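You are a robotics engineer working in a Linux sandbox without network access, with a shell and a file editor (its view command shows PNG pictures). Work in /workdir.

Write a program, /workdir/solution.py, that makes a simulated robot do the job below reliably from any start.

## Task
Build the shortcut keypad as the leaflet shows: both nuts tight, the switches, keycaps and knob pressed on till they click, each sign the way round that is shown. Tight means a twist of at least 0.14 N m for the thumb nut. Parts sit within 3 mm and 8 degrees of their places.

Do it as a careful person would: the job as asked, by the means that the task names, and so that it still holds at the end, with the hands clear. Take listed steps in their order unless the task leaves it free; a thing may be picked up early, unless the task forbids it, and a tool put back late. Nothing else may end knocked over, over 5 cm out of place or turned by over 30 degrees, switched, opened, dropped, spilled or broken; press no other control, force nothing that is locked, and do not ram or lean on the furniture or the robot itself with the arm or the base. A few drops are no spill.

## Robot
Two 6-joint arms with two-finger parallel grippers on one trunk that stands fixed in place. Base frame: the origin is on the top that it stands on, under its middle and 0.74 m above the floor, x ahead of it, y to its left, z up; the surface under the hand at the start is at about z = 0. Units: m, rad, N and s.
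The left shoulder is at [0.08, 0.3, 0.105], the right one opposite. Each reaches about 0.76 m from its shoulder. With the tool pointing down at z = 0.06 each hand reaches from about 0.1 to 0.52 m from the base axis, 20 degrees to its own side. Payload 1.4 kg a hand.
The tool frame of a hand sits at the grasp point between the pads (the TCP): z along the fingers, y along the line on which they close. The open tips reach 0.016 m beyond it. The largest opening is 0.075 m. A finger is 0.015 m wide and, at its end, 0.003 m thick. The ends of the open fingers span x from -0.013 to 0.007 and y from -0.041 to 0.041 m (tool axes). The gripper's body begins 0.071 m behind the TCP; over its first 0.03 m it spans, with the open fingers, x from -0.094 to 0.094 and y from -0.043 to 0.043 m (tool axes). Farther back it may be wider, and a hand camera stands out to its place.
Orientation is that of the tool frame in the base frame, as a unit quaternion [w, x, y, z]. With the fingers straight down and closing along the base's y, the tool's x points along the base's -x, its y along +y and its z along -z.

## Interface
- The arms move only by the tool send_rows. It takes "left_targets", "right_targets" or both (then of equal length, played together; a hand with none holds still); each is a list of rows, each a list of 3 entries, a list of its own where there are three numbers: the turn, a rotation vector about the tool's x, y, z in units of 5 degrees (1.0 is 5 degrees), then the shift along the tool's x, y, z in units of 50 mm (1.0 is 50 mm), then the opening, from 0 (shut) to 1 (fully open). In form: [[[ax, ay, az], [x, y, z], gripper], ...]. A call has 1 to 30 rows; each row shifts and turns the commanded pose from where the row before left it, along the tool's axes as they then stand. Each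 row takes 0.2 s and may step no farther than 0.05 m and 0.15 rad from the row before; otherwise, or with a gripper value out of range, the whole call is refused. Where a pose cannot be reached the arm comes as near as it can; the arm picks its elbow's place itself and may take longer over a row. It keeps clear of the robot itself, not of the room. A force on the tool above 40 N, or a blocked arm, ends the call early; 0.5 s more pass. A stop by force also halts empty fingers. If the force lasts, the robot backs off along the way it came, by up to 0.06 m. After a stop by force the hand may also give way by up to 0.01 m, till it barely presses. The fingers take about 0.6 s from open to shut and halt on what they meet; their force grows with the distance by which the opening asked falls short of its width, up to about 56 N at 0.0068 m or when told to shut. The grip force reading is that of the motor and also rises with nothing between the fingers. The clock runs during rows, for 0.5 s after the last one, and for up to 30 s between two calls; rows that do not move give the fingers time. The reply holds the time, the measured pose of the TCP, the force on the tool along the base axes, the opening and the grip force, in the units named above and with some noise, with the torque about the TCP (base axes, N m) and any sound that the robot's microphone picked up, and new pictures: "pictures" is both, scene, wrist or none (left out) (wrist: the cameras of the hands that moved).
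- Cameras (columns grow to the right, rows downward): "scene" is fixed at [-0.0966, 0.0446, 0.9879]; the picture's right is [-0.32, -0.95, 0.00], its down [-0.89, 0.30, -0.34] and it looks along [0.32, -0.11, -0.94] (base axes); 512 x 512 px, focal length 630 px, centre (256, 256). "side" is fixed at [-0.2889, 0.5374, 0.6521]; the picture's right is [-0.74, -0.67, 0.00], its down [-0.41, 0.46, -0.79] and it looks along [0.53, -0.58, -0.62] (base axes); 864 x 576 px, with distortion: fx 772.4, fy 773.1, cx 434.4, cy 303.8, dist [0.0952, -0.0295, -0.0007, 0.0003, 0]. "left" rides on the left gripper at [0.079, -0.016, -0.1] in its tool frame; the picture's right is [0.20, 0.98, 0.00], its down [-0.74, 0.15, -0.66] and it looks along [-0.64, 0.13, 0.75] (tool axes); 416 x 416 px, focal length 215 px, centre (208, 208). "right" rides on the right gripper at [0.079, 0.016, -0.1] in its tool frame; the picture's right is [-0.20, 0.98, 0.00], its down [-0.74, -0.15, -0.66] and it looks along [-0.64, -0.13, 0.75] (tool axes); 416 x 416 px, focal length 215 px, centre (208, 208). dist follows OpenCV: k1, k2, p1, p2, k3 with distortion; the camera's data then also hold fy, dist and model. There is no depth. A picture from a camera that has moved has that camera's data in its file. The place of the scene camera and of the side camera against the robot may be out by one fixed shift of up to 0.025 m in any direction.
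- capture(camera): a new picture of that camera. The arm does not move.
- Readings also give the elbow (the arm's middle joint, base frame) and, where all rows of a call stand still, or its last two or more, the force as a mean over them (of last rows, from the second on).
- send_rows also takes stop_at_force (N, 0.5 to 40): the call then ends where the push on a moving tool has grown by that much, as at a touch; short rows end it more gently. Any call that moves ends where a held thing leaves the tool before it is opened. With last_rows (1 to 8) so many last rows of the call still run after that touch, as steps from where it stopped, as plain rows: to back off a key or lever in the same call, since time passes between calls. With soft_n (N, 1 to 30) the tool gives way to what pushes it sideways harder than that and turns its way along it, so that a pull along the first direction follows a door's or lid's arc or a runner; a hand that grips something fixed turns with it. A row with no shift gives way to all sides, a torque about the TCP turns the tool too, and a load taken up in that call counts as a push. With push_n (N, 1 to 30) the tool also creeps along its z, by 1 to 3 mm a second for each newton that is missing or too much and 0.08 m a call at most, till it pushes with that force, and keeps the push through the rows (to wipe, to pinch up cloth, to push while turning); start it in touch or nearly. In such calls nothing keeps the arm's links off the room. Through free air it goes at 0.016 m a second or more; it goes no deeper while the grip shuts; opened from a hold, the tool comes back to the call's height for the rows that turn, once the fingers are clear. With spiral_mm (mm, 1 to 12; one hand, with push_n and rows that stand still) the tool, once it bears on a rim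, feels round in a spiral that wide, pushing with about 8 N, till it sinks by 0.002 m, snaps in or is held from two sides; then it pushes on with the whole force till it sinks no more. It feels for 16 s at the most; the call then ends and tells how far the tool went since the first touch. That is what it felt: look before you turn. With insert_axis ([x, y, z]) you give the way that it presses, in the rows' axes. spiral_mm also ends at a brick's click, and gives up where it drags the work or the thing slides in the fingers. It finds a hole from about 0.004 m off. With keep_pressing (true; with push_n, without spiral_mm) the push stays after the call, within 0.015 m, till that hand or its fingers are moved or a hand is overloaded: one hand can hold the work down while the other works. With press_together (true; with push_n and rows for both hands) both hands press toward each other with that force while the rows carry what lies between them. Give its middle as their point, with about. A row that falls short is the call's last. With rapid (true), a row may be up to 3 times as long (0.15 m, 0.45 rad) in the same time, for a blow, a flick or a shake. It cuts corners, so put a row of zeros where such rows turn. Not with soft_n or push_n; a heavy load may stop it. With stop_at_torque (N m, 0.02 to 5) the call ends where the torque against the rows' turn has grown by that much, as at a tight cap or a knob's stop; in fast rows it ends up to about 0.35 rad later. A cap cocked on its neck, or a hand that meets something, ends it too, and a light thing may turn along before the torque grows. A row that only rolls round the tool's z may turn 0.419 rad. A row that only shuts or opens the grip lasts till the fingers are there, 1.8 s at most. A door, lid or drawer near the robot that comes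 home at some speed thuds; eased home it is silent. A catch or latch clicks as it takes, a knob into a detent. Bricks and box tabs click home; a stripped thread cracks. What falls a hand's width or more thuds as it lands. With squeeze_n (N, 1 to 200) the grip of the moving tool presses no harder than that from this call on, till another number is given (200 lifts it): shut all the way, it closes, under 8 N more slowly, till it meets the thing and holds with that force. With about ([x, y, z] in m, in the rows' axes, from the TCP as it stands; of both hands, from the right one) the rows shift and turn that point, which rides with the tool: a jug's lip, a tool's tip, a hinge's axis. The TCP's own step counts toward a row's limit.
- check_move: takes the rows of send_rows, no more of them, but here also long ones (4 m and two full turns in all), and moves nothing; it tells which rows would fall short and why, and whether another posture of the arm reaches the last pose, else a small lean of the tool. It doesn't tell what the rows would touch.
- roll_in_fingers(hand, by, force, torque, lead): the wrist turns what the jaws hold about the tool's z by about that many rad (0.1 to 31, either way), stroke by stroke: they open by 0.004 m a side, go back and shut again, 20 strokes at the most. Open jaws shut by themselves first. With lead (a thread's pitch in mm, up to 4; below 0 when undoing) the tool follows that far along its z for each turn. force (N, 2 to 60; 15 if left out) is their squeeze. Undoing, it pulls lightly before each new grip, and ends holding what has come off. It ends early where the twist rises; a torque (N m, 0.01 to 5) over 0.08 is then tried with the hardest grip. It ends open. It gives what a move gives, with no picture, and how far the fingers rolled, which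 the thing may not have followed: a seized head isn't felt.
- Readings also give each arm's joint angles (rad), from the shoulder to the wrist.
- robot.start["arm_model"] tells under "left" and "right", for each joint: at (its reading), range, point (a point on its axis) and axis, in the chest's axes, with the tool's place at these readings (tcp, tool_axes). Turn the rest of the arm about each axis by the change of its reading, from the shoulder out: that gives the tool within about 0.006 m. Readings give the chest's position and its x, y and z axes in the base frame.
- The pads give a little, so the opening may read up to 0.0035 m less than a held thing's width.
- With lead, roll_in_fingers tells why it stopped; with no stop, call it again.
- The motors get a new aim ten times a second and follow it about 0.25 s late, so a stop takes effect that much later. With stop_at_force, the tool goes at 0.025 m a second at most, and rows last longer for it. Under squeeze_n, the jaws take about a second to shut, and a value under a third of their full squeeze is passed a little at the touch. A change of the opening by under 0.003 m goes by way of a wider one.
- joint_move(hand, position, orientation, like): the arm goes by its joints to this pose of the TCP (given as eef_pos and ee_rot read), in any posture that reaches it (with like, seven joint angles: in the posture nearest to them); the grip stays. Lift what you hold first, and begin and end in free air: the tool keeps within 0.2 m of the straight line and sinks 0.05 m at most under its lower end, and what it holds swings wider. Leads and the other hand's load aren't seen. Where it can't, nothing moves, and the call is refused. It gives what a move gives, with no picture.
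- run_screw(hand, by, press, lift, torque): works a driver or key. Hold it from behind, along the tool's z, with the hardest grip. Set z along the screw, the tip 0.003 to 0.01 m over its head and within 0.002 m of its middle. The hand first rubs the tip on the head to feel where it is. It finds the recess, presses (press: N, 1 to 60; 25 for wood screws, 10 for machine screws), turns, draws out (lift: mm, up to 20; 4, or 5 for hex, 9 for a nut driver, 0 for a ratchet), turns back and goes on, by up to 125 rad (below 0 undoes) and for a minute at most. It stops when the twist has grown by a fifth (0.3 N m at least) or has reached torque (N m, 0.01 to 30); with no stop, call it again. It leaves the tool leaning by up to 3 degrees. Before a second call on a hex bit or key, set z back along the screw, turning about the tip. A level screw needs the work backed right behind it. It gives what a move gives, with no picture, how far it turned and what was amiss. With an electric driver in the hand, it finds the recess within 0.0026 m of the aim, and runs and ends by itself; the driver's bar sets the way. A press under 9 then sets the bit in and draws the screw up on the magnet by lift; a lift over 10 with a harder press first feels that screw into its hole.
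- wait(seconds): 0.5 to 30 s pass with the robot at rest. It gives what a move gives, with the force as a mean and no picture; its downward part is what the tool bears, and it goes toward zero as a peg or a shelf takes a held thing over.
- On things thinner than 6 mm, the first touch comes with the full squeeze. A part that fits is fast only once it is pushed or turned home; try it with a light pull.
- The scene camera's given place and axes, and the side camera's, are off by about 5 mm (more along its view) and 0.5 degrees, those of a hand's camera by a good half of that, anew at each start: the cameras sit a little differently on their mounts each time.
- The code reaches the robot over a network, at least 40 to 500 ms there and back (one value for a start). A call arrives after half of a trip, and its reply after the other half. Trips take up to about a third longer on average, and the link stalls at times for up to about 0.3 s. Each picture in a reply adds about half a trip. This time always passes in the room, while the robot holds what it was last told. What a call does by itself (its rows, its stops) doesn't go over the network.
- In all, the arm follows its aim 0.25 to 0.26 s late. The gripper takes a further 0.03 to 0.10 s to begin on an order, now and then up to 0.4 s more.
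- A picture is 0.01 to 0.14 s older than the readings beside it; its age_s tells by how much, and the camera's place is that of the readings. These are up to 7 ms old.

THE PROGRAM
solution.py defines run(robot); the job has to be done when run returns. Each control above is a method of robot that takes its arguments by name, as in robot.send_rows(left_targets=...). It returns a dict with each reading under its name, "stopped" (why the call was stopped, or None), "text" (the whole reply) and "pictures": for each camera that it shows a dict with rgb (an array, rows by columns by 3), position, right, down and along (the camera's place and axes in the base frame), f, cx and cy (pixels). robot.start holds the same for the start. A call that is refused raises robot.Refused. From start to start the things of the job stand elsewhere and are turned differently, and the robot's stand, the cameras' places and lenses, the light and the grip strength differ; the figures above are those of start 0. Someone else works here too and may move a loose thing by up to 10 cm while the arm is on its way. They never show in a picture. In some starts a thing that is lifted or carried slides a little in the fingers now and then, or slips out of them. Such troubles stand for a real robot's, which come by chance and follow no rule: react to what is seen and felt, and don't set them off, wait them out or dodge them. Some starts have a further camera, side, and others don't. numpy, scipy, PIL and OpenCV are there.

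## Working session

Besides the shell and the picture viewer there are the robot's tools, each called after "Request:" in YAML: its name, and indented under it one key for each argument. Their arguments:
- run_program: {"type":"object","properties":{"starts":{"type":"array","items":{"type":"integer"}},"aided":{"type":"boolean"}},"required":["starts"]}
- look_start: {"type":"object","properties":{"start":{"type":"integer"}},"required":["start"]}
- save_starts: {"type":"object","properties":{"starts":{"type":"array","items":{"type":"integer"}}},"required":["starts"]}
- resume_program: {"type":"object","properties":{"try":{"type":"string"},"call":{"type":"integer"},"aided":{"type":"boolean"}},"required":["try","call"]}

Start 0 reads:
clock: 0.0
left_eef_pos: [0.3972, 0.2953, 0.1179]
left_ee_rot: [-0.008, -0.002, 1.0, -0.004]
left_wrist_force: [0.3, 0.6, 0.7]
left_ft_torque: [-0.02, 0.01, 0.0]
left_finger_gap: 0.075
left_finger_force: 0.0
left_joint angles: [0.009, 0.443, 0.0, 1.312, 1.401, 1.564, 0.012]
left_elbow: [0.194, 0.2992, 0.344]
right_eef_pos: [0.3948, -0.295, 0.1239]
right_ee_rot: [-0.018, 0.0, 1.0, 0.004]
right_wrist_force: [0.5, 0.1, -0.3]
right_ft_torque: [0.0, -0.02, 0.0]
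right_finger_gap: 0.0751
right_finger_force: 0.1
right_joint angles: [0.01, 0.456, 0.0, 1.274, 1.449, 1.564, 0.009]
right_elbow: [0.195, -0.3, 0.3399]
chest position: [0.0, 0.0002, 0.105]
chest axes: [[1.0, 0.0, 0.0], [0.0, 1.0, 0.0], [0.0, 0.0, 1.0]]
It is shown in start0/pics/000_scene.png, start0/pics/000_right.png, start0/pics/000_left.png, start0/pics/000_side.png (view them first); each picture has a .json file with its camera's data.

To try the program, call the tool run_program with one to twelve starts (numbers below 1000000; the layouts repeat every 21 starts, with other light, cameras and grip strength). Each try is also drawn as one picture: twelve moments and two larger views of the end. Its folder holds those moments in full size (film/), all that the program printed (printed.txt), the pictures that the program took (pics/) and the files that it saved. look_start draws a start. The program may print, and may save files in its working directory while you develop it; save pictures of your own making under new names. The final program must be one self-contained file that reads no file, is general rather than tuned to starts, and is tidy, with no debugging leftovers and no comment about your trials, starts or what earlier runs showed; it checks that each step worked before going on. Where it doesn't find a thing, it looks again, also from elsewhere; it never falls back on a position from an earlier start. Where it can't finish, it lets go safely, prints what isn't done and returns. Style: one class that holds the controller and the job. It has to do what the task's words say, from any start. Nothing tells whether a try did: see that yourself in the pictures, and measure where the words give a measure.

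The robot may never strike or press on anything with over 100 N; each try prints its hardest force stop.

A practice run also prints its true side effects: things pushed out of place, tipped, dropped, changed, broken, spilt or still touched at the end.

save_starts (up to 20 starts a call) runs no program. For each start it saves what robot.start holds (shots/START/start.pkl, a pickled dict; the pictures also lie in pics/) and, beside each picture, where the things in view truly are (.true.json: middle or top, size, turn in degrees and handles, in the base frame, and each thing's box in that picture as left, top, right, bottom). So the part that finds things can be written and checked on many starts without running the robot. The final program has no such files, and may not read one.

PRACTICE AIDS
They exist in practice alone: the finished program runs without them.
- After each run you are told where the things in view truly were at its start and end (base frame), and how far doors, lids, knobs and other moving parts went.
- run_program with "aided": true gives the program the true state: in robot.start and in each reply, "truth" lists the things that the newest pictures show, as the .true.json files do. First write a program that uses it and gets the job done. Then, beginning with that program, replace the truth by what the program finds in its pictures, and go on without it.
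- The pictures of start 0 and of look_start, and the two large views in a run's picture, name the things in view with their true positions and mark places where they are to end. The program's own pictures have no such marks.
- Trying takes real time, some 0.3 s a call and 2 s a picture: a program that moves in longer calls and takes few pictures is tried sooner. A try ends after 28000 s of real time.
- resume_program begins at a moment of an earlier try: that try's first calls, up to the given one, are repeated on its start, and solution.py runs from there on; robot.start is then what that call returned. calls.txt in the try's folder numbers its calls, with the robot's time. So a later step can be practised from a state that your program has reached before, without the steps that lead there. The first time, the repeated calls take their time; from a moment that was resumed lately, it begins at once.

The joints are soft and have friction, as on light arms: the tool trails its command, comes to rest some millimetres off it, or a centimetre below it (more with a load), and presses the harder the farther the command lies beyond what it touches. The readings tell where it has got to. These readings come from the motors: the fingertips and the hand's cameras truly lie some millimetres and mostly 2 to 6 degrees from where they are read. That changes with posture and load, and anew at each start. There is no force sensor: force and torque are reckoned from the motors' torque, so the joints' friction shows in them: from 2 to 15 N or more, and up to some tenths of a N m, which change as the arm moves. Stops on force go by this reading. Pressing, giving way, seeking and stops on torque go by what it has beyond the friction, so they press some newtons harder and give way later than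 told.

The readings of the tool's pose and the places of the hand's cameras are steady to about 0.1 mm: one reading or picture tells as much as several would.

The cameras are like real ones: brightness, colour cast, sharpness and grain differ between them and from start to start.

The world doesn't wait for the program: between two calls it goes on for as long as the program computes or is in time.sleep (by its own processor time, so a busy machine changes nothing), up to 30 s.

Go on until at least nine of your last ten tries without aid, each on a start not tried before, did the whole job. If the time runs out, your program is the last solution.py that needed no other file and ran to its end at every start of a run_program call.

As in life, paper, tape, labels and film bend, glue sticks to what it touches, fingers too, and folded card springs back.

```bash
cd /workdir; ls -laR . | head -60; nproc; free -g; python3 -c "import cv2, scipy, numpy; print(cv2.__version__, scipy.__version__, numpy.__version__)"; python3 --version
```

```text
.:
total 16
drwxr-xr-x  4 agent agent 4096 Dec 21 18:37 .
drwxr-xr-x 22 root  root  4096 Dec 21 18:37 ..
drwxr-xr-x  2 agent agent 4096 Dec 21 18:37 pics
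drwxr-xr-x  3 agent agent 4096 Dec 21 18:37 start0

./pics:
total 8
drwxr-xr-x 2 agent agent 4096 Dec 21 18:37 .
drwxr-xr-x 4 agent agent 4096 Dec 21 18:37 ..

./start0:
total 12
drwxr-xr-x 3 agent agent 4096 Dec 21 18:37 .
drwxr-xr-x 4 agent agent 4096 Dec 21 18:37 ..
drwxr-xr-x 2 agent agent 4096 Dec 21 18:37 pics

./start0/pics:
total 1516
drwxr-xr-x 2 agent agent   4096 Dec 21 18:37 .
drwxr-xr-x 3 agent agent   4096 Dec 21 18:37 ..
-rw-r--r-- 1 agent agent    199 Jan  1  1970 000_left.json
-rw-r--r-- 1 agent agent 207155 Jan  1  1970 000_left.png
-rw-r--r-- 1 agent agent    199 Jan  1  1970 000_right.json
-rw-r--r-- 1 agent agent 225663 Jan  1  1970 000_right.png
-rw-r--r-- 1 agent agent    197 Jan  1  1970 000_scene.json
-rw-r--r-- 1 agent agent 397372 Jan  1  1970 000_scene.png
-rw-r--r-- 1 agent agent    279 Jan  1  1970 000_side.json
-rw-r--r-- 1 agent agent 685552 Jan  1  1970 000_side.png
2
               total        used        free      shared  buff/cache   available
Mem:               3           0           3           0           0           3
Swap:              0           0           0
4.12.0 1.16.1 2.3.5
Python 3.13.15
```

View /workdir/start0/pics/000_scene.png

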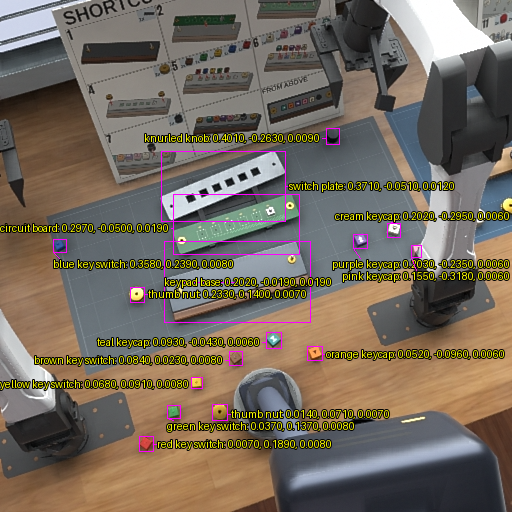

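View /workdir/start0/pics/000_side.png

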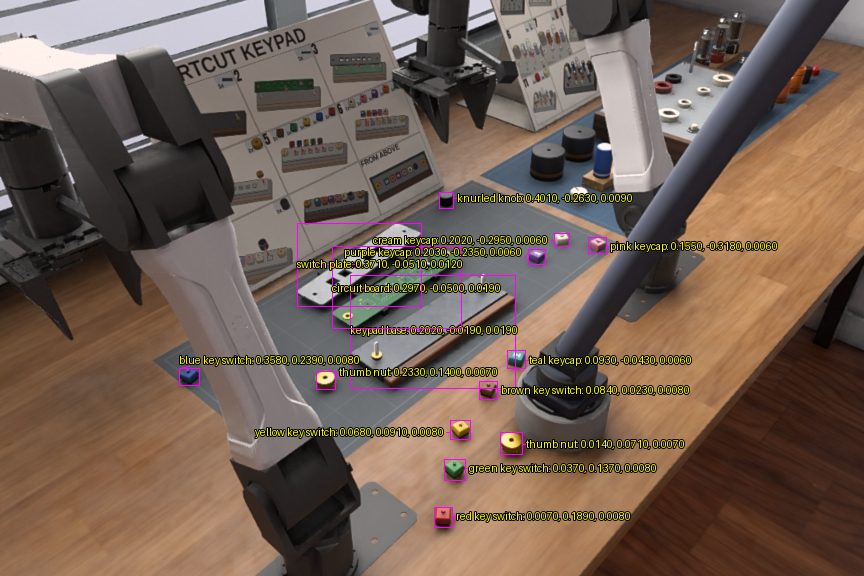

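View /workdir/start0/pics/000_left.png

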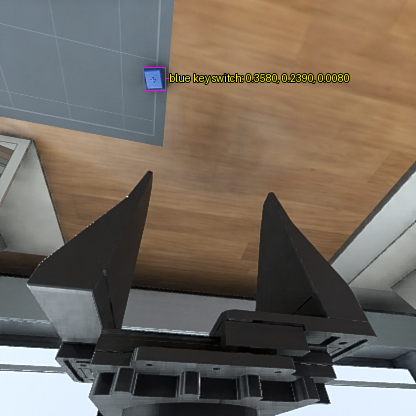

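View /workdir/start0/pics/000_right.png

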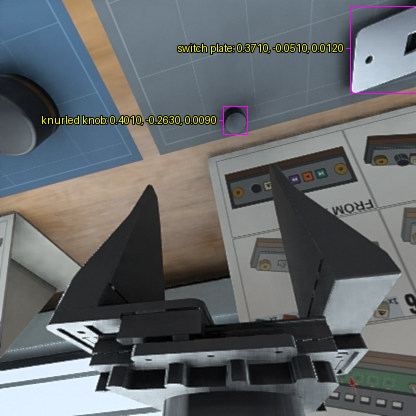

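Request:
save_starts:
  starts: [0,1,2,3,4,5,6,7,8,9,10,11,12,13,14,15,16,17,18,19]

```text
shots/0: start.pkl, pics/000_scene.true.json, pics/000_right.true.json, pics/000_left.true.json, pics/000_side.true.json
shots/1: start.pkl, pics/000_scene.true.json, pics/000_right.true.json, pics/000_left.true.json, pics/000_side.true.json
shots/2: start.pkl, pics/000_scene.true.json, pics/000_right.true.json, pics/000_left.true.json, pics/000_side.true.json
shots/3: start.pkl, pics/000_scene.true.json, pics/000_right.true.json, pics/000_left.true.json, pics/000_side.true.json
shots/4: start.pkl, pics/000_scene.true.json, pics/000_right.true.json, pics/000_left.true.json, pics/000_side.true.json
shots/5: start.pkl, pics/000_scene.true.json, pics/000_right.true.json, pics/000_left.true.json, pics/000_side.true.json
shots/6: start.pkl, pics/000_scene.true.json, pics/000_right.true.json, pics/000_left.true.json, pics/000_side.true.json
shots/7: start.pkl, pics/000_scene.true.json, pics/000_right.true.json, pics/000_left.true.json, pics/000_side.true.json
shots/8: start.pkl, pics/000_scene.true.json, pics/000_right.true.json, pics/000_left.true.json, pics/000_side.true.json
shots/9: start.pkl, pics/000_scene.true.json, pics/000_right.true.json, pics/000_left.true.json, pics/000_side.true.json
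shots/10: start.pkl, pics/000_scene.true.json, pics/000_right.true.json, pics/000_left.true.json, pics/000_side.true.json
shots/11: start.pkl, pics/000_scene.true.json, pics/000_right.true.json, pics/000_left.true.json, pics/000_side.true.json
shots/12: start.pkl, pics/000_scene.true.json, pics/000_right.true.json, pics/000_left.true.json, pics/000_side.true.json
shots/13: start.pkl, pics/000_scene.true.json, pics/000_right.true.json, pics/000_left.true.json, pics/000_side.true.json
shots/14: start.pkl, pics/000_scene.true.json, pics/000_right.true.json, pics/000_left.true.json, pics/000_side.true.json
shots/15: start.pkl, pics/000_scene.true.json, pics/000_right.true.json, pics/000_left.true.json, pics/000_side.true.json
shots/16: start.pkl, pics/000_scene.true.json, pics/000_right.true.json, pics/000_left.true.json, pics/000_side.true.json
shots/17: start.pkl, pics/000_scene.true.json, pics/000_right.true.json, pics/000_left.true.json, pics/000_side.true.json
shots/18: start.pkl, pics/000_scene.true.json, pics/000_right.true.json, pics/000_left.true.json, pics/000_side.true.json
shots/19: start.pkl, pics/000_scene.true.json, pics/000_right.true.json, pics/000_left.true.json, pics/000_side.true.json
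```

```bash
cd /workdir; cat start0/pics/*.json; pip list 2>/dev/null
```

```text
{"position": [0.3199, 0.2796, 0.2199], "right": [-0.2073, 0.9783, -0.0059], "down": [0.7484, 0.1624, 0.6431], "along": [0.6301, 0.1289, -0.7658], "f": 215.2, "cx": 208.0, "cy": 208.0, "age_s": 0.049}{"position": [0.3203, -0.2799, 0.2276], "right": [0.2011, 0.9795, -0.0025], "down": [0.7633, -0.1551, 0.6272], "along": [0.6139, -0.128, -0.7788], "f": 215.2, "cx": 208.0, "cy": 208.0, "age_s": 0.04}{"position": [-0.0966, 0.0446, 0.9879], "right": [-0.321, -0.9471, 0.0], "down": [-0.8902, 0.3017, -0.3412], "along": [0.3232, -0.1095, -0.94], "f": 629.5, "cx": 256.0, "cy": 256.0, "age_s": 0.064}{"position": [-0.2889, 0.5374, 0.6521], "right": [-0.7406, -0.6719, 0.0], "down": [-0.4141, 0.4564, -0.7876], "along": [0.5292, -0.5833, -0.6162], "f": 772.4, "cx": 434.4, "cy": 303.8, "fy": 773.1, "dist": [0.0952, -0.0295, -0.0007, 0.0003, 0], "model": "radial", "age_s": 0.071}
```

```bash
cd /workdir; ls shots/0 shots/0/pics; cat shots/0/pics/000_scene.true.json; echo; python3 -c "
import pickle, numpy as np
d=pickle.load(open('shots/0/start.pkl','rb'))
for k,v in d.items():
    if k=='pictures':
        for c,p in v.items():
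            print(c,{kk:(vv if kk!='rgb' else vv.shape) for kk,vv in p.items()})
    else: print(k,':',v)
"; python3 -m pip list 2>/dev/null; python3 -c "help('modules')" 2>/dev/null | head -100
```

```text
shots/0:
pics
start.pkl

shots/0/pics:
000_left.json
000_left.png
000_left.true.json
000_right.json
000_right.png
000_right.true.json
000_scene.json
000_scene.png
000_scene.true.json
000_side.json
000_side.png
000_side.true.json
{"time_s": 0.0, "things": [{"name": "keypad base", "centre": [0.202, -0.019, 0.019], "size": [0.226, 0.074, 0.037], "yaw": -92.0, "tilt": 0, "foot_top_z": [0.0, 0.037], "box": [164, 241, 310, 322]}, {"name": "circuit board", "centre": [0.297, -0.05, 0.019], "size": [0.21, 0.044, 0.018], "yaw": -90.0, "tilt": 0, "foot_top_z": [0.01, 0.028], "box": [173, 194, 299, 254]}, {"name": "switch plate", "centre": [0.371, -0.051, 0.012], "size": [0.214, 0.048, 0.004], "yaw": -85.0, "tilt": 0, "foot_top_z": [0.01, 0.014], "box": [161, 151, 285, 221]}, {"name": "thumb nut", "centre": [0.233, 0.14, 0.007], "size": [0.02, 0.02, 0.013], "yaw": -83.0, "tilt": 0, "foot_top_z": [0.0, 0.013], "box": [130, 287, 144, 302]}, {"name": "thumb nut", "centre": [0.014, 0.071, 0.007], "size": [0.02, 0.02, 0.013], "yaw": 162.0, "tilt": 0, "foot_top_z": [0.0, 0.013], "box": [212, 404, 227, 420]}, {"name": "red key switch", "centre": [0.007, 0.189, 0.008], "size": [0.016, 0.016, 0.016], "yaw": -52.0, "tilt": 0, "foot_top_z": [0.0, 0.016], "box": [139, 436, 153, 451]}, {"name": "blue key switch", "centre": [0.358, 0.239, 0.008], "size": [0.016, 0.016, 0.016], "yaw": 14.0, "tilt": 0, "foot_top_z": [0.0, 0.016], "box": [53, 239, 66, 252]}, {"name": "yellow key switch", "centre": [0.068, 0.091, 0.008], "size": [0.016, 0.016, 0.016], "yaw": -13.0, "tilt": 0, "foot_top_z": [0.0,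 0.016], "box": [191, 377, 202, 388]}, {"name": "green key switch", "centre": [0.037, 0.137, 0.008], "size": [0.016, 0.016, 0.016], "yaw": -5.0, "tilt": 0, "foot_top_z": [0.0, 0.016], "box": [167, 405, 180, 418]}, {"name": "brown key switch", "centre": [0.084, 0.023, 0.008], "size": [0.016, 0.016, 0.016], "yaw": -74.0, "tilt": 0, "foot_top_z": [0.0, 0.016], "box": [229, 351, 242, 365]}, {"name": "teal keycap", "centre": [0.093, -0.043, 0.006], "size": [0.018, 0.018, 0.011], "yaw": 22.0, "tilt": 0, "foot_top_z": [0.0, 0.011], "box": [266, 332, 281, 348]}, {"name": "orange keycap", "centre": [0.052, -0.096, 0.006], "size": [0.018, 0.018, 0.011], "yaw": -179.0, "tilt": 0, "foot_top_z": [0.0, 0.011], "box": [307, 346, 322, 360]}, {"name": "purple keycap", "centre": [0.203, -0.235, 0.006], "size": [0.018, 0.018, 0.011], "yaw": 2.0, "tilt": 0, "foot_top_z": [0.0, 0.011], "box": [353, 234, 367, 248]}, {"name": "pink keycap", "centre": [0.155, -0.318, 0.006], "size": [0.018, 0.018, 0.011], "yaw": 169.0, "tilt": 0, "foot_top_z": [0.0, 0.011], "box": [411, 245, 421, 257]}, {"name": "cream keycap", "centre": [0.202, -0.295, 0.006], "size": [0.018, 0.018, 0.011], "yaw": 50.0, "tilt": 0, "foot_top_z": [0.0, 0.011], "box": [387, 223, 400, 237]}, {"name": "knurled knob", "centre": [0.401, -0.263, 0.009], "size": [0.022, 0.022, 0.017], "yaw": 60.0, "tilt": 0, "foot_top_z": [0.0, 0.017], "box": [326, 128, 339, 144]}]}
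stopped : None
text : clock: 0.0
left_eef_pos: [0.3972, 0.2953, 0.1179]
left_ee_rot: [-0.008, -0.002, 1.0, -0.004]
left_wrist_force: [0.3, 0.6, 0.7]
left_ft_torque: [-0.02, 0.01, 0.0]
left_finger_gap: 0.075
left_finger_force: 0.0
left_joint angles: [0.009, 0.443, 0.0, 1.312, 1.401, 1.564, 0.012]
left_elbow: [0.194, 0.2992, 0.344]
right_eef_pos: [0.3948, -0.295, 0.1239]
right_ee_rot: [-0.018, 0.0, 1.0, 0.004]
right_wrist_force: [0.5, 0.1, -0.3]
right_ft_torque: [0.0, -0.02, 0.0]
right_finger_gap: 0.0751
right_finger_force: 0.1
right_joint angles: [0.01, 0.456, 0.0, 1.274, 1.449, 1.564, 0.009]
right_elbow: [0.195, -0.3, 0.3399]
chest position: [0.0, 0.0002, 0.105]
chest axes: [[1.0, 0.0, 0.0], [0.0, 1.0, 0.0], [0.0, 0.0, 1.0]]
clock : 0.0
left_eef_pos : [0.3972, 0.2953, 0.1179]
left_ee_rot : [-0.008, -0.002, 1.0, -0.004]
left_wrist_force : [0.3, 0.6, 0.7]
left_ft_torque : [-0.02, 0.01, 0.0]
left_finger_gap : 0.075
left_finger_force : 0.0
left_joint angles : [0.009, 0.443, 0.0, 1.312, 1.401, 1.564, 0.012]
left_elbow : [0.194, 0.2992, 0.344]
right_eef_pos : [0.3948, -0.295, 0.1239]
right_ee_rot : [-0.018, 0.0, 1.0, 0.004]
right_wrist_force : [0.5, 0.1, -0.3]
right_ft_torque : [0.0, -0.02, 0.0]
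right_finger_gap : 0.0751
right_finger_force : 0.1
right_joint angles : [0.01, 0.456, 0.0, 1.274, 1.449, 1.564, 0.009]
right_elbow : [0.195, -0.3, 0.3399]
chest position : [0.0, 0.0002, 0.105]
chest axes : [[1.0, 0.0, 0.0], [0.0, 1.0, 0.0], [0.0, 0.0, 1.0]]
scene {'position': array([-0.0966,  0.0446,  0.9879]), 'right': array([-0.321 , -0.9471,  0.    ]), 'down': array([-0.8902,  0.3017, -0.3412]), 'along': array([ 0.3232, -0.1095, -0.94  ]), 'f': 629.5, 'cx': 256.0, 'cy': 256.0, 'age_s': 0.064, 'rgb': (512, 512, 3)}
right {'position': array([ 0.3203, -0.2799,  0.2276]), 'right': array([ 0.2011,  0.9795, -0.0025]), 'down': array([ 0.7633, -0.1551,  0.6272]), 'along': array([ 0.6139, -0.128 , -0.7788]), 'f': 215.2, 'cx': 208.0, 'cy': 208.0, 'age_s': 0.04, 'rgb': (416, 416, 3)}
left {'position': array([0.3199, 0.2796, 0.2199]), 'right': array([-0.2073,  0.9783, -0.0059]), 'down': array([0.7484, 0.1624, 0.6431]), 'along': array([ 0.6301,  0.1289, -0.7658]), 'f': 215.2, 'cx': 208.0, 'cy': 208.0, 'age_s': 0.049, 'rgb': (416, 416, 3)}
side {'position': array([-0.2889,  0.5374,  0.6521]), 'right': array([-0.7406, -0.6719,  0.    ]), 'down': array([-0.4141,  0.4564, -0.7876]), 'along': array([ 0.5292, -0.5833, -0.6162]), 'f': 772.4, 'cx': 434.4, 'cy': 303.8, 'fy': 773.1, 'dist': array([ 0.0952, -0.0295, -0.0007,  0.0003,  0.    ]), 'model': 'radial', 'age_s': 0.071, 'rgb': (576, 864, 3)}
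arm_model : {'left': {'at': [0.00873, 0.44262, 0.0, 1.31301, 1.4008, 1.56329, 0.01169], 'range': [[-2.58309, 3.01942], [-1.53589, 2.05949], [0.0, 0.0], [0.03491, 3.05433], [-1.53589, 1.53589], [0.03491, 3.10669], [-2.05949, 2.05949]], 'point': [[0.06, 0.3, -0.0409], [0.08, 0.2998, 0.0], [0.08, 0.2998, 0.0], [0.1931, 0.2988, 0.2386], [0.4449, 0.2966, 0.2525], [0.4833, 0.2963, 0.178], [0.4433, 0.2964, 0.1433]], 'axis': [[0.0, 0.0, -1.0], [0.0088, 1.0, 0.0], [0.0, 0.0, 0.0], [0.0088, 1.0, 0.0], [0.0088, 1.0, 0.0], [0.9999, -0.0088, -0.0149], [0.015, 0.0074, 0.9999]], 'slides': [False, False, False, False, False, False, False], 'tcp': [0.3973, 0.2953, 0.0129], 'tool_axes': [[-0.9999, -0.003, 0.015], [-0.0031, 1.0, -0.0074], [-0.015, -0.0074, -0.9999]]}, 'right': {'at': [0.01012, 0.45605, 0.0, 1.27409, 1.44845, 1.56329, 0.00942], 'range': [[-2.58309, 3.01942], [-1.53589, 2.05949], [0.0, 0.0], [0.03491, 3.05433], [-1.53589, 1.53589], [0.03491, 3.10669], [-2.05949, 2.05949]], 'point': [[0.06, -0.3, -0.0409], [0.08, -0.2998, 0.0], [0.08, -0.2998, 0.0], [0.1963, -0.2986, 0.237], [0.4477, -0.296, 0.2574], [0.4844, -0.2957, 0.182], [0.4436, -0.2959, 0.1482]], 'axis': [[0.0, 0.0, 1.0], [-0.0101, 0.9999, 0.0], [0.0, 0.0, 0.0], [-0.0101, 0.9999, 0.0], [-0.0101, 0.9999, 0.0], [-0.9993, -0.0101, 0.037], [-0.0371, 0.0071, -0.9993]], 'slides': [False, False, False, False, False, False, False], 'tcp': [0.3948, -0.295, 0.0189], 'tool_axes': [[-0.9993, -0.0007, 0.0371], [-0.0005, 1.0, 0.0071], [-0.0371, 0.0071, -0.9993]]}}

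Please wait a moment while I gather a list of all available modules...

OpenGL              _stat               fcntl               readline
PIL                 _statistics         filecmp             reprlib
__future__          _string             fileinput           resource
__hello__           _strptime           fnmatch             rlcompleter
__phello__          _struct             fractions           robot_link
_abc                _suggestions        fsspec              runpy
_aix_support        _symtable           ftplib              sched
_android_support    _sysconfig          functools           scipy
_apple_support      _sysconfigdata__linux_x86_64-linux-gnu gc                  secrets
_ast                _testbuffer         genericpath         select
_asyncio            _testcapi           getopt              selectors
_bisect             _testclinic         getpass             shelve
_blake2             _testclinic_limited gettext             shlex
_bz2                _testexternalinspection glfw                shutil
_codecs             _testimportmultiple glob                signal
_codecs_cn          _testinternalcapi   graphlib            site
_codecs_hk          _testlimitedcapi    grp                 smtplib
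_codecs_iso2022     _testmultiphase     gzip                socket
_codecs_jp          _testsinglephase    hashlib             socketserver
_codecs_kr          _thread             heapq               sqlite3
_codecs_tw          _threading_local    hmac                sre_compile
_collections        _tokenize           html                sre_constants
_collections_abc    _tracemalloc        http                sre_parse
_colorize           _typing             idlelib             ssl
_compat_pickle      _uuid               imaplib             stat
_compression        _warnings           importlib           statistics
_contextvars        _weakref            importlib_resources string
_csv                _weakrefset         inspect             stringprep
_ctypes             _xxtestfuzz         io                  struct
_ctypes_test        _zoneinfo           ipaddress           subprocess
_curses             abc                 itertools           symtable
_curses_panel       absl                json                sys
_datetime           antigravity         keyword             sysconfig
_dbm                argparse            linecache           syslog
_decimal            array               locale              tabnanny
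_elementtree        ast                 logging             tarfile
_functools          asyncio             lzma                tempfile
_gdbm               atexit              mailbox             termios
_hashlib            base64              marshal             test
_heapq              bdb                 math                textwrap
_imp                binascii            mimetypes           this
_interpchannels     bisect              mmap                threading
_interpqueues       builtins            modulefinder        time
_interpreters       bz2                 mujoco              timeit
_io                 cProfile            multiprocessing     tkinter
_ios_support        calendar            netrc               token
_json               cmath               ntpath              tokenize
_locale             cmd                 nturl2path          tomllib
_lsprof             code                numbers             trace
_lzma               codecs              numpy               traceback
_markupbase         codeop              opcode              tracemalloc
_md5                collections         operator            tty
_multibytecodec     colorsys            optparse            turtle
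_multiprocessing    compileall          os                  turtledemo
_opcode             concurrent          pathlib             types
_opcode_metadata    configparser        pdb                 typing
_operator           contextlib          pickle              typing_extensions
_osx_support        contextvars         pickletools         unicodedata
_pickle             copy                pkgutil             unittest
_posixshmem         copyreg             platform            urllib
_posixsubprocess    csv                 plistlib            uuid
_py_abc             ctypes              poplib              venv
_pydatetime         curses              posix               warnings
_pydecimal          cv2                 posixpath           wave
_pyio               dataclasses         pprint              weakref
_pylong             datetime            profile             webbrowser
_pyrepl             dbm                 pstats              wsgiref
_queue              decimal             pty                 xml
_random             difflib             pwd                 xmlrpc
_sha1               dis                 py_compile          xxlimited
_sha2               doctest             pyclbr              xxlimited_35
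_sha3               email               pydoc               xxsubtype
_signal             encodings           pydoc_data          zipapp
_sitebuiltins       ensurepip           pyexpat             zipfile
_socket             enum                queue               zipimport
_sqlite3            errno               quopri              zipp
_sre                etils               random              zlib
_ssl                faulthandler        re                  zoneinfo

Enter any module name to get more help.  Or, type "modules spam" to search
for modules whose name or summary contain the string "spam".
```

```bash
cd /workdir; mkdir -p view; cat > mont.py <<'E'
import sys, cv2, numpy as np
def mont(files, cols, out, scale=1.0, crop=None):
    ims=[]
    for f in files:
        im=cv2.imread(f) if isinstance(f,str) else f
        if im is None: continue
        if crop: im=im[crop[1]:crop[3],crop[0]:crop[2]]
        if scale!=1: im=cv2.resize(im,None,fx=scale,fy=scale,interpolation=cv2.INTER_CUBIC if scale>1 else cv2.INTER_AREA)
        ims.append(im)
    h=max(i.shape[0] for i in ims); w=max(i.shape[1] for i in ims)
    rows=(len(ims)+cols-1)//cols
    M=np.zeros((rows*h,cols*w,3),np.uint8)
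    for k,i in enumerate(ims):
        M[(k//cols)*h:(k//cols)*h+i.shape[0],(k%cols)*w:(k%cols)*w+i.shape[1]]=i
    cv2.imwrite(out,M)
E
python3 -c "
from mont import *
mont([f'shots/{i}/pics/000_scene.png' for i in range(0,9)],3,'view/a.png')
mont([f'shots/{i}/pics/000_scene.png' for i in range(9,20)],4,'view/b.png')
mont(['shots/0/pics/000_side.png'],1,'view/c.png',4,(160,0,460,300))
"
```

```text
(no output)
```

View /workdir/view/a.png

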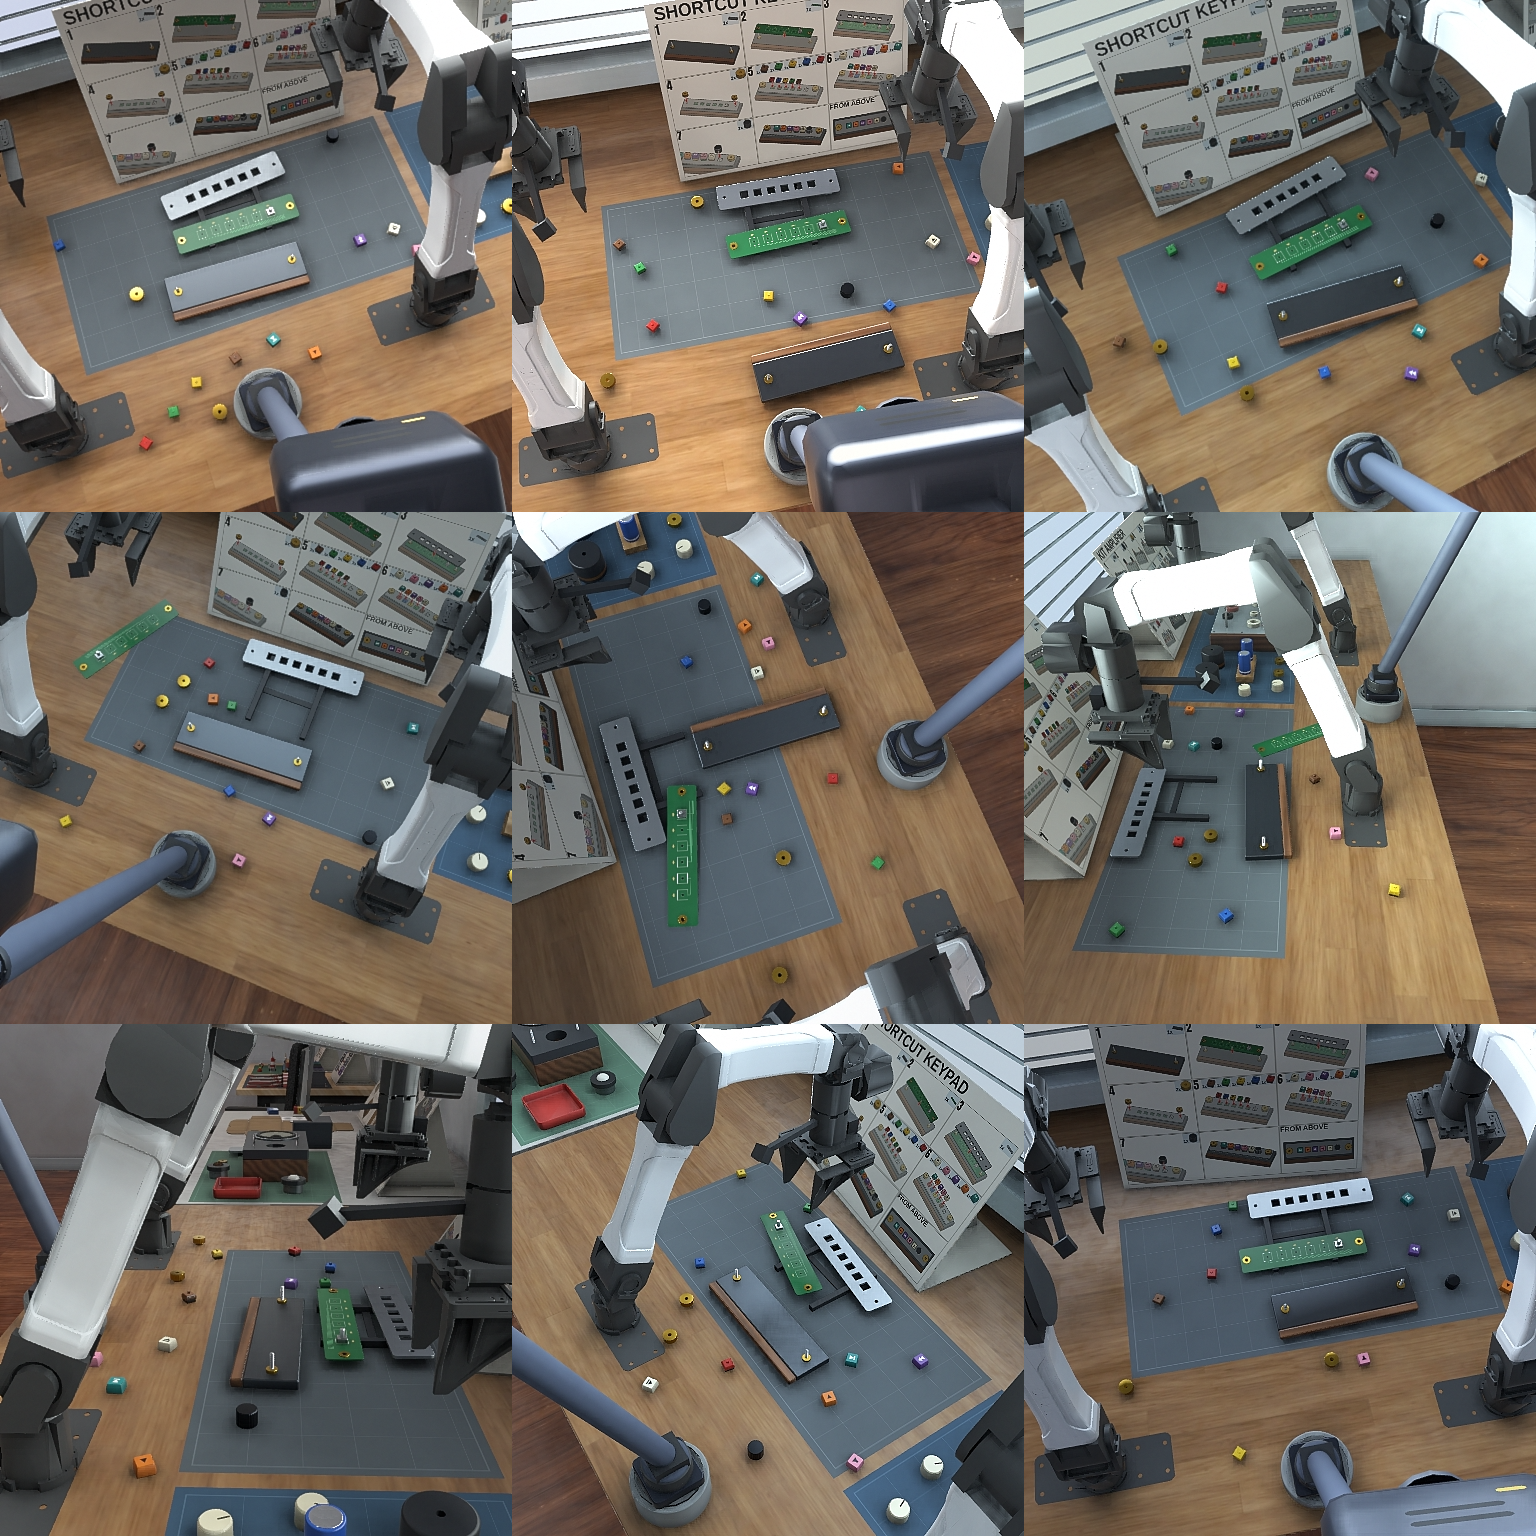

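View /workdir/view/b.png

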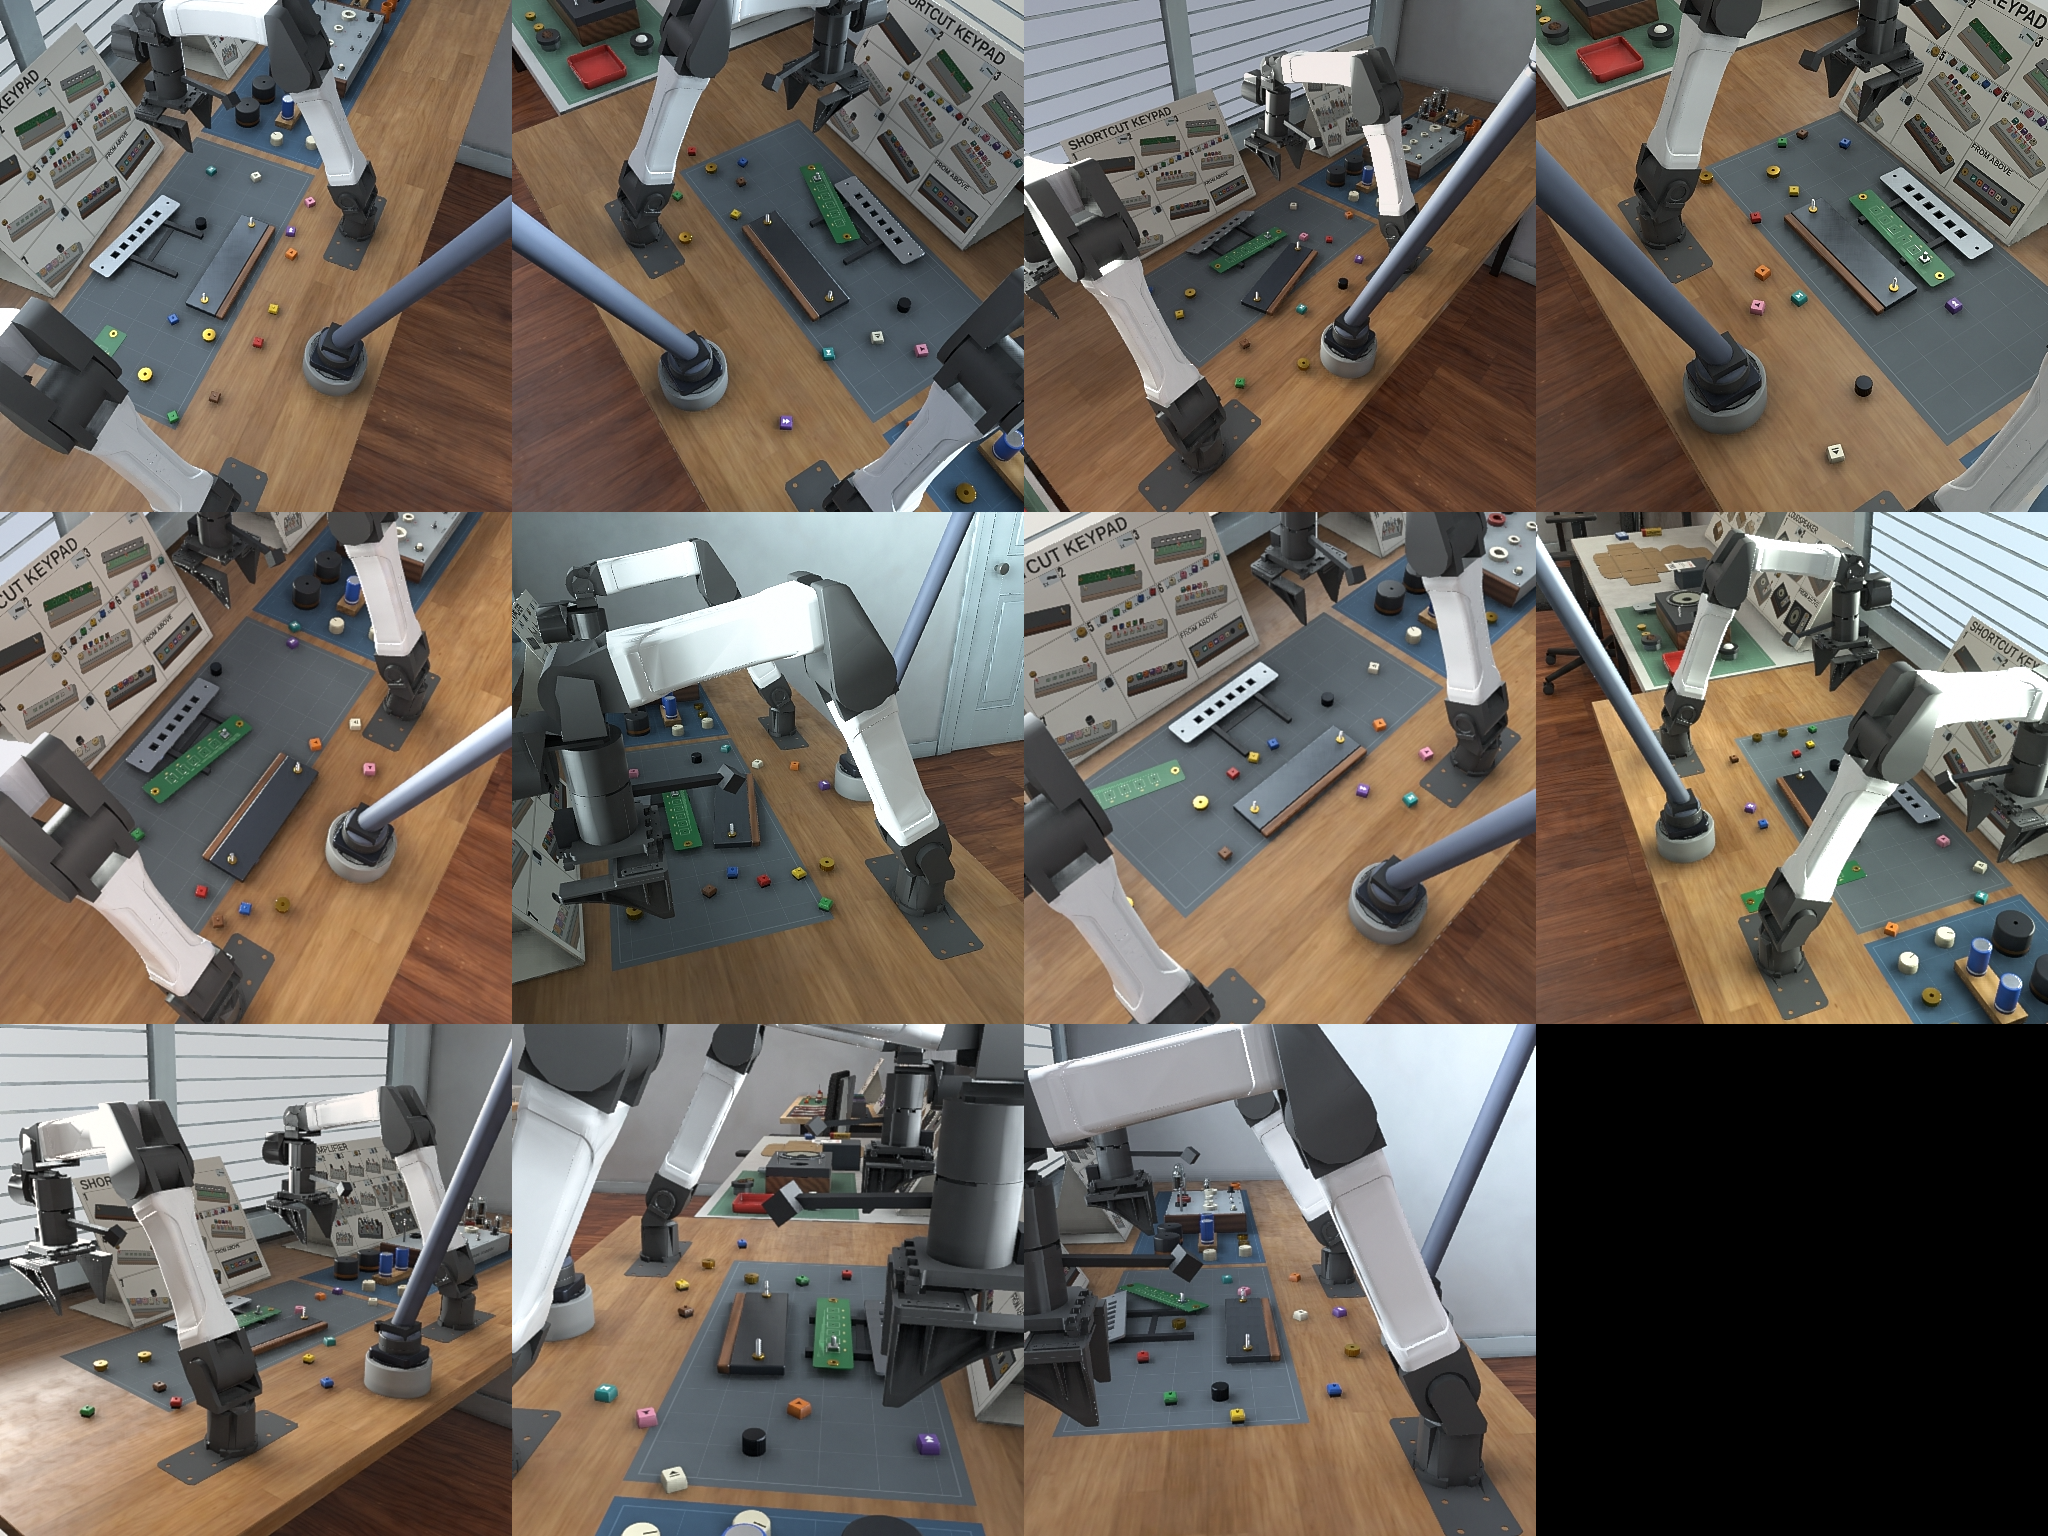

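View /workdir/view/c.png

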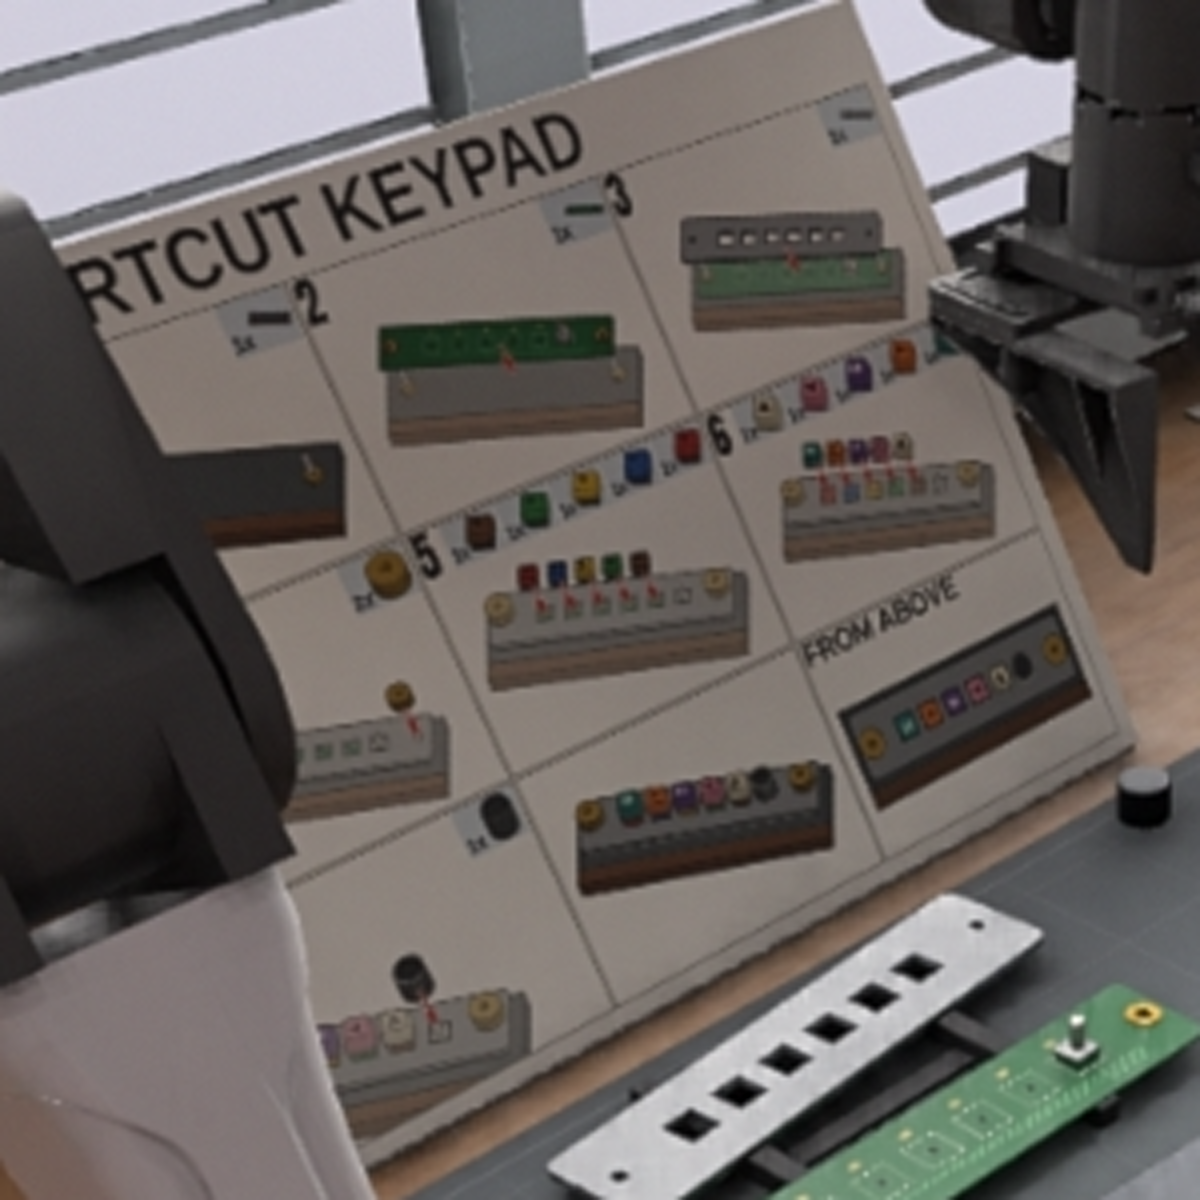

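Request:
save_starts:
  starts: [20,21,22,23,24,25,26,27,28,29,30,31,32,33,34,35,36,37,38,39]

```text
shots/20: start.pkl, pics/000_scene.true.json, pics/000_right.true.json, pics/000_left.true.json, pics/000_side.true.json
shots/21: start.pkl, pics/000_scene.true.json, pics/000_right.true.json, pics/000_left.true.json, pics/000_side.true.json
shots/22: start.pkl, pics/000_scene.true.json, pics/000_right.true.json, pics/000_left.true.json, pics/000_side.true.json
shots/23: start.pkl, pics/000_scene.true.json, pics/000_right.true.json, pics/000_left.true.json, pics/000_side.true.json
shots/24: start.pkl, pics/000_scene.true.json, pics/000_right.true.json, pics/000_left.true.json, pics/000_side.true.json
shots/25: start.pkl, pics/000_scene.true.json, pics/000_right.true.json, pics/000_left.true.json, pics/000_side.true.json
shots/26: start.pkl, pics/000_scene.true.json, pics/000_right.true.json, pics/000_left.true.json, pics/000_side.true.json
shots/27: start.pkl, pics/000_scene.true.json, pics/000_right.true.json, pics/000_left.true.json, pics/000_side.true.json
shots/28: start.pkl, pics/000_scene.true.json, pics/000_right.true.json, pics/000_left.true.json, pics/000_side.true.json
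shots/29: start.pkl, pics/000_scene.true.json, pics/000_right.true.json, pics/000_left.true.json, pics/000_side.true.json
shots/30: start.pkl, pics/000_scene.true.json, pics/000_right.true.json, pics/000_left.true.json, pics/000_side.true.json
shots/31: start.pkl, pics/000_scene.true.json, pics/000_right.true.json, pics/000_left.true.json, pics/000_side.true.json
shots/32: start.pkl, pics/000_scene.true.json, pics/000_right.true.json, pics/000_left.true.json, pics/000_side.true.json
shots/33: start.pkl, pics/000_scene.true.json, pics/000_right.true.json, pics/000_left.true.json, pics/000_side.true.json
shots/34: start.pkl, pics/000_scene.true.json, pics/000_right.true.json, pics/000_left.true.json, pics/000_side.true.json
shots/35: start.pkl, pics/000_scene.true.json, pics/000_right.true.json, pics/000_left.true.json, pics/000_side.true.json
shots/36: start.pkl, pics/000_scene.true.json, pics/000_right.true.json, pics/000_left.true.json, pics/000_side.true.json
shots/37: start.pkl, pics/000_scene.true.json, pics/000_right.true.json, pics/000_left.true.json, pics/000_side.true.json
shots/38: start.pkl, pics/000_scene.true.json, pics/000_right.true.json, pics/000_left.true.json, pics/000_side.true.json
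shots/39: start.pkl, pics/000_scene.true.json, pics/000_right.true.json, pics/000_left.true.json, pics/000_side.true.json
```

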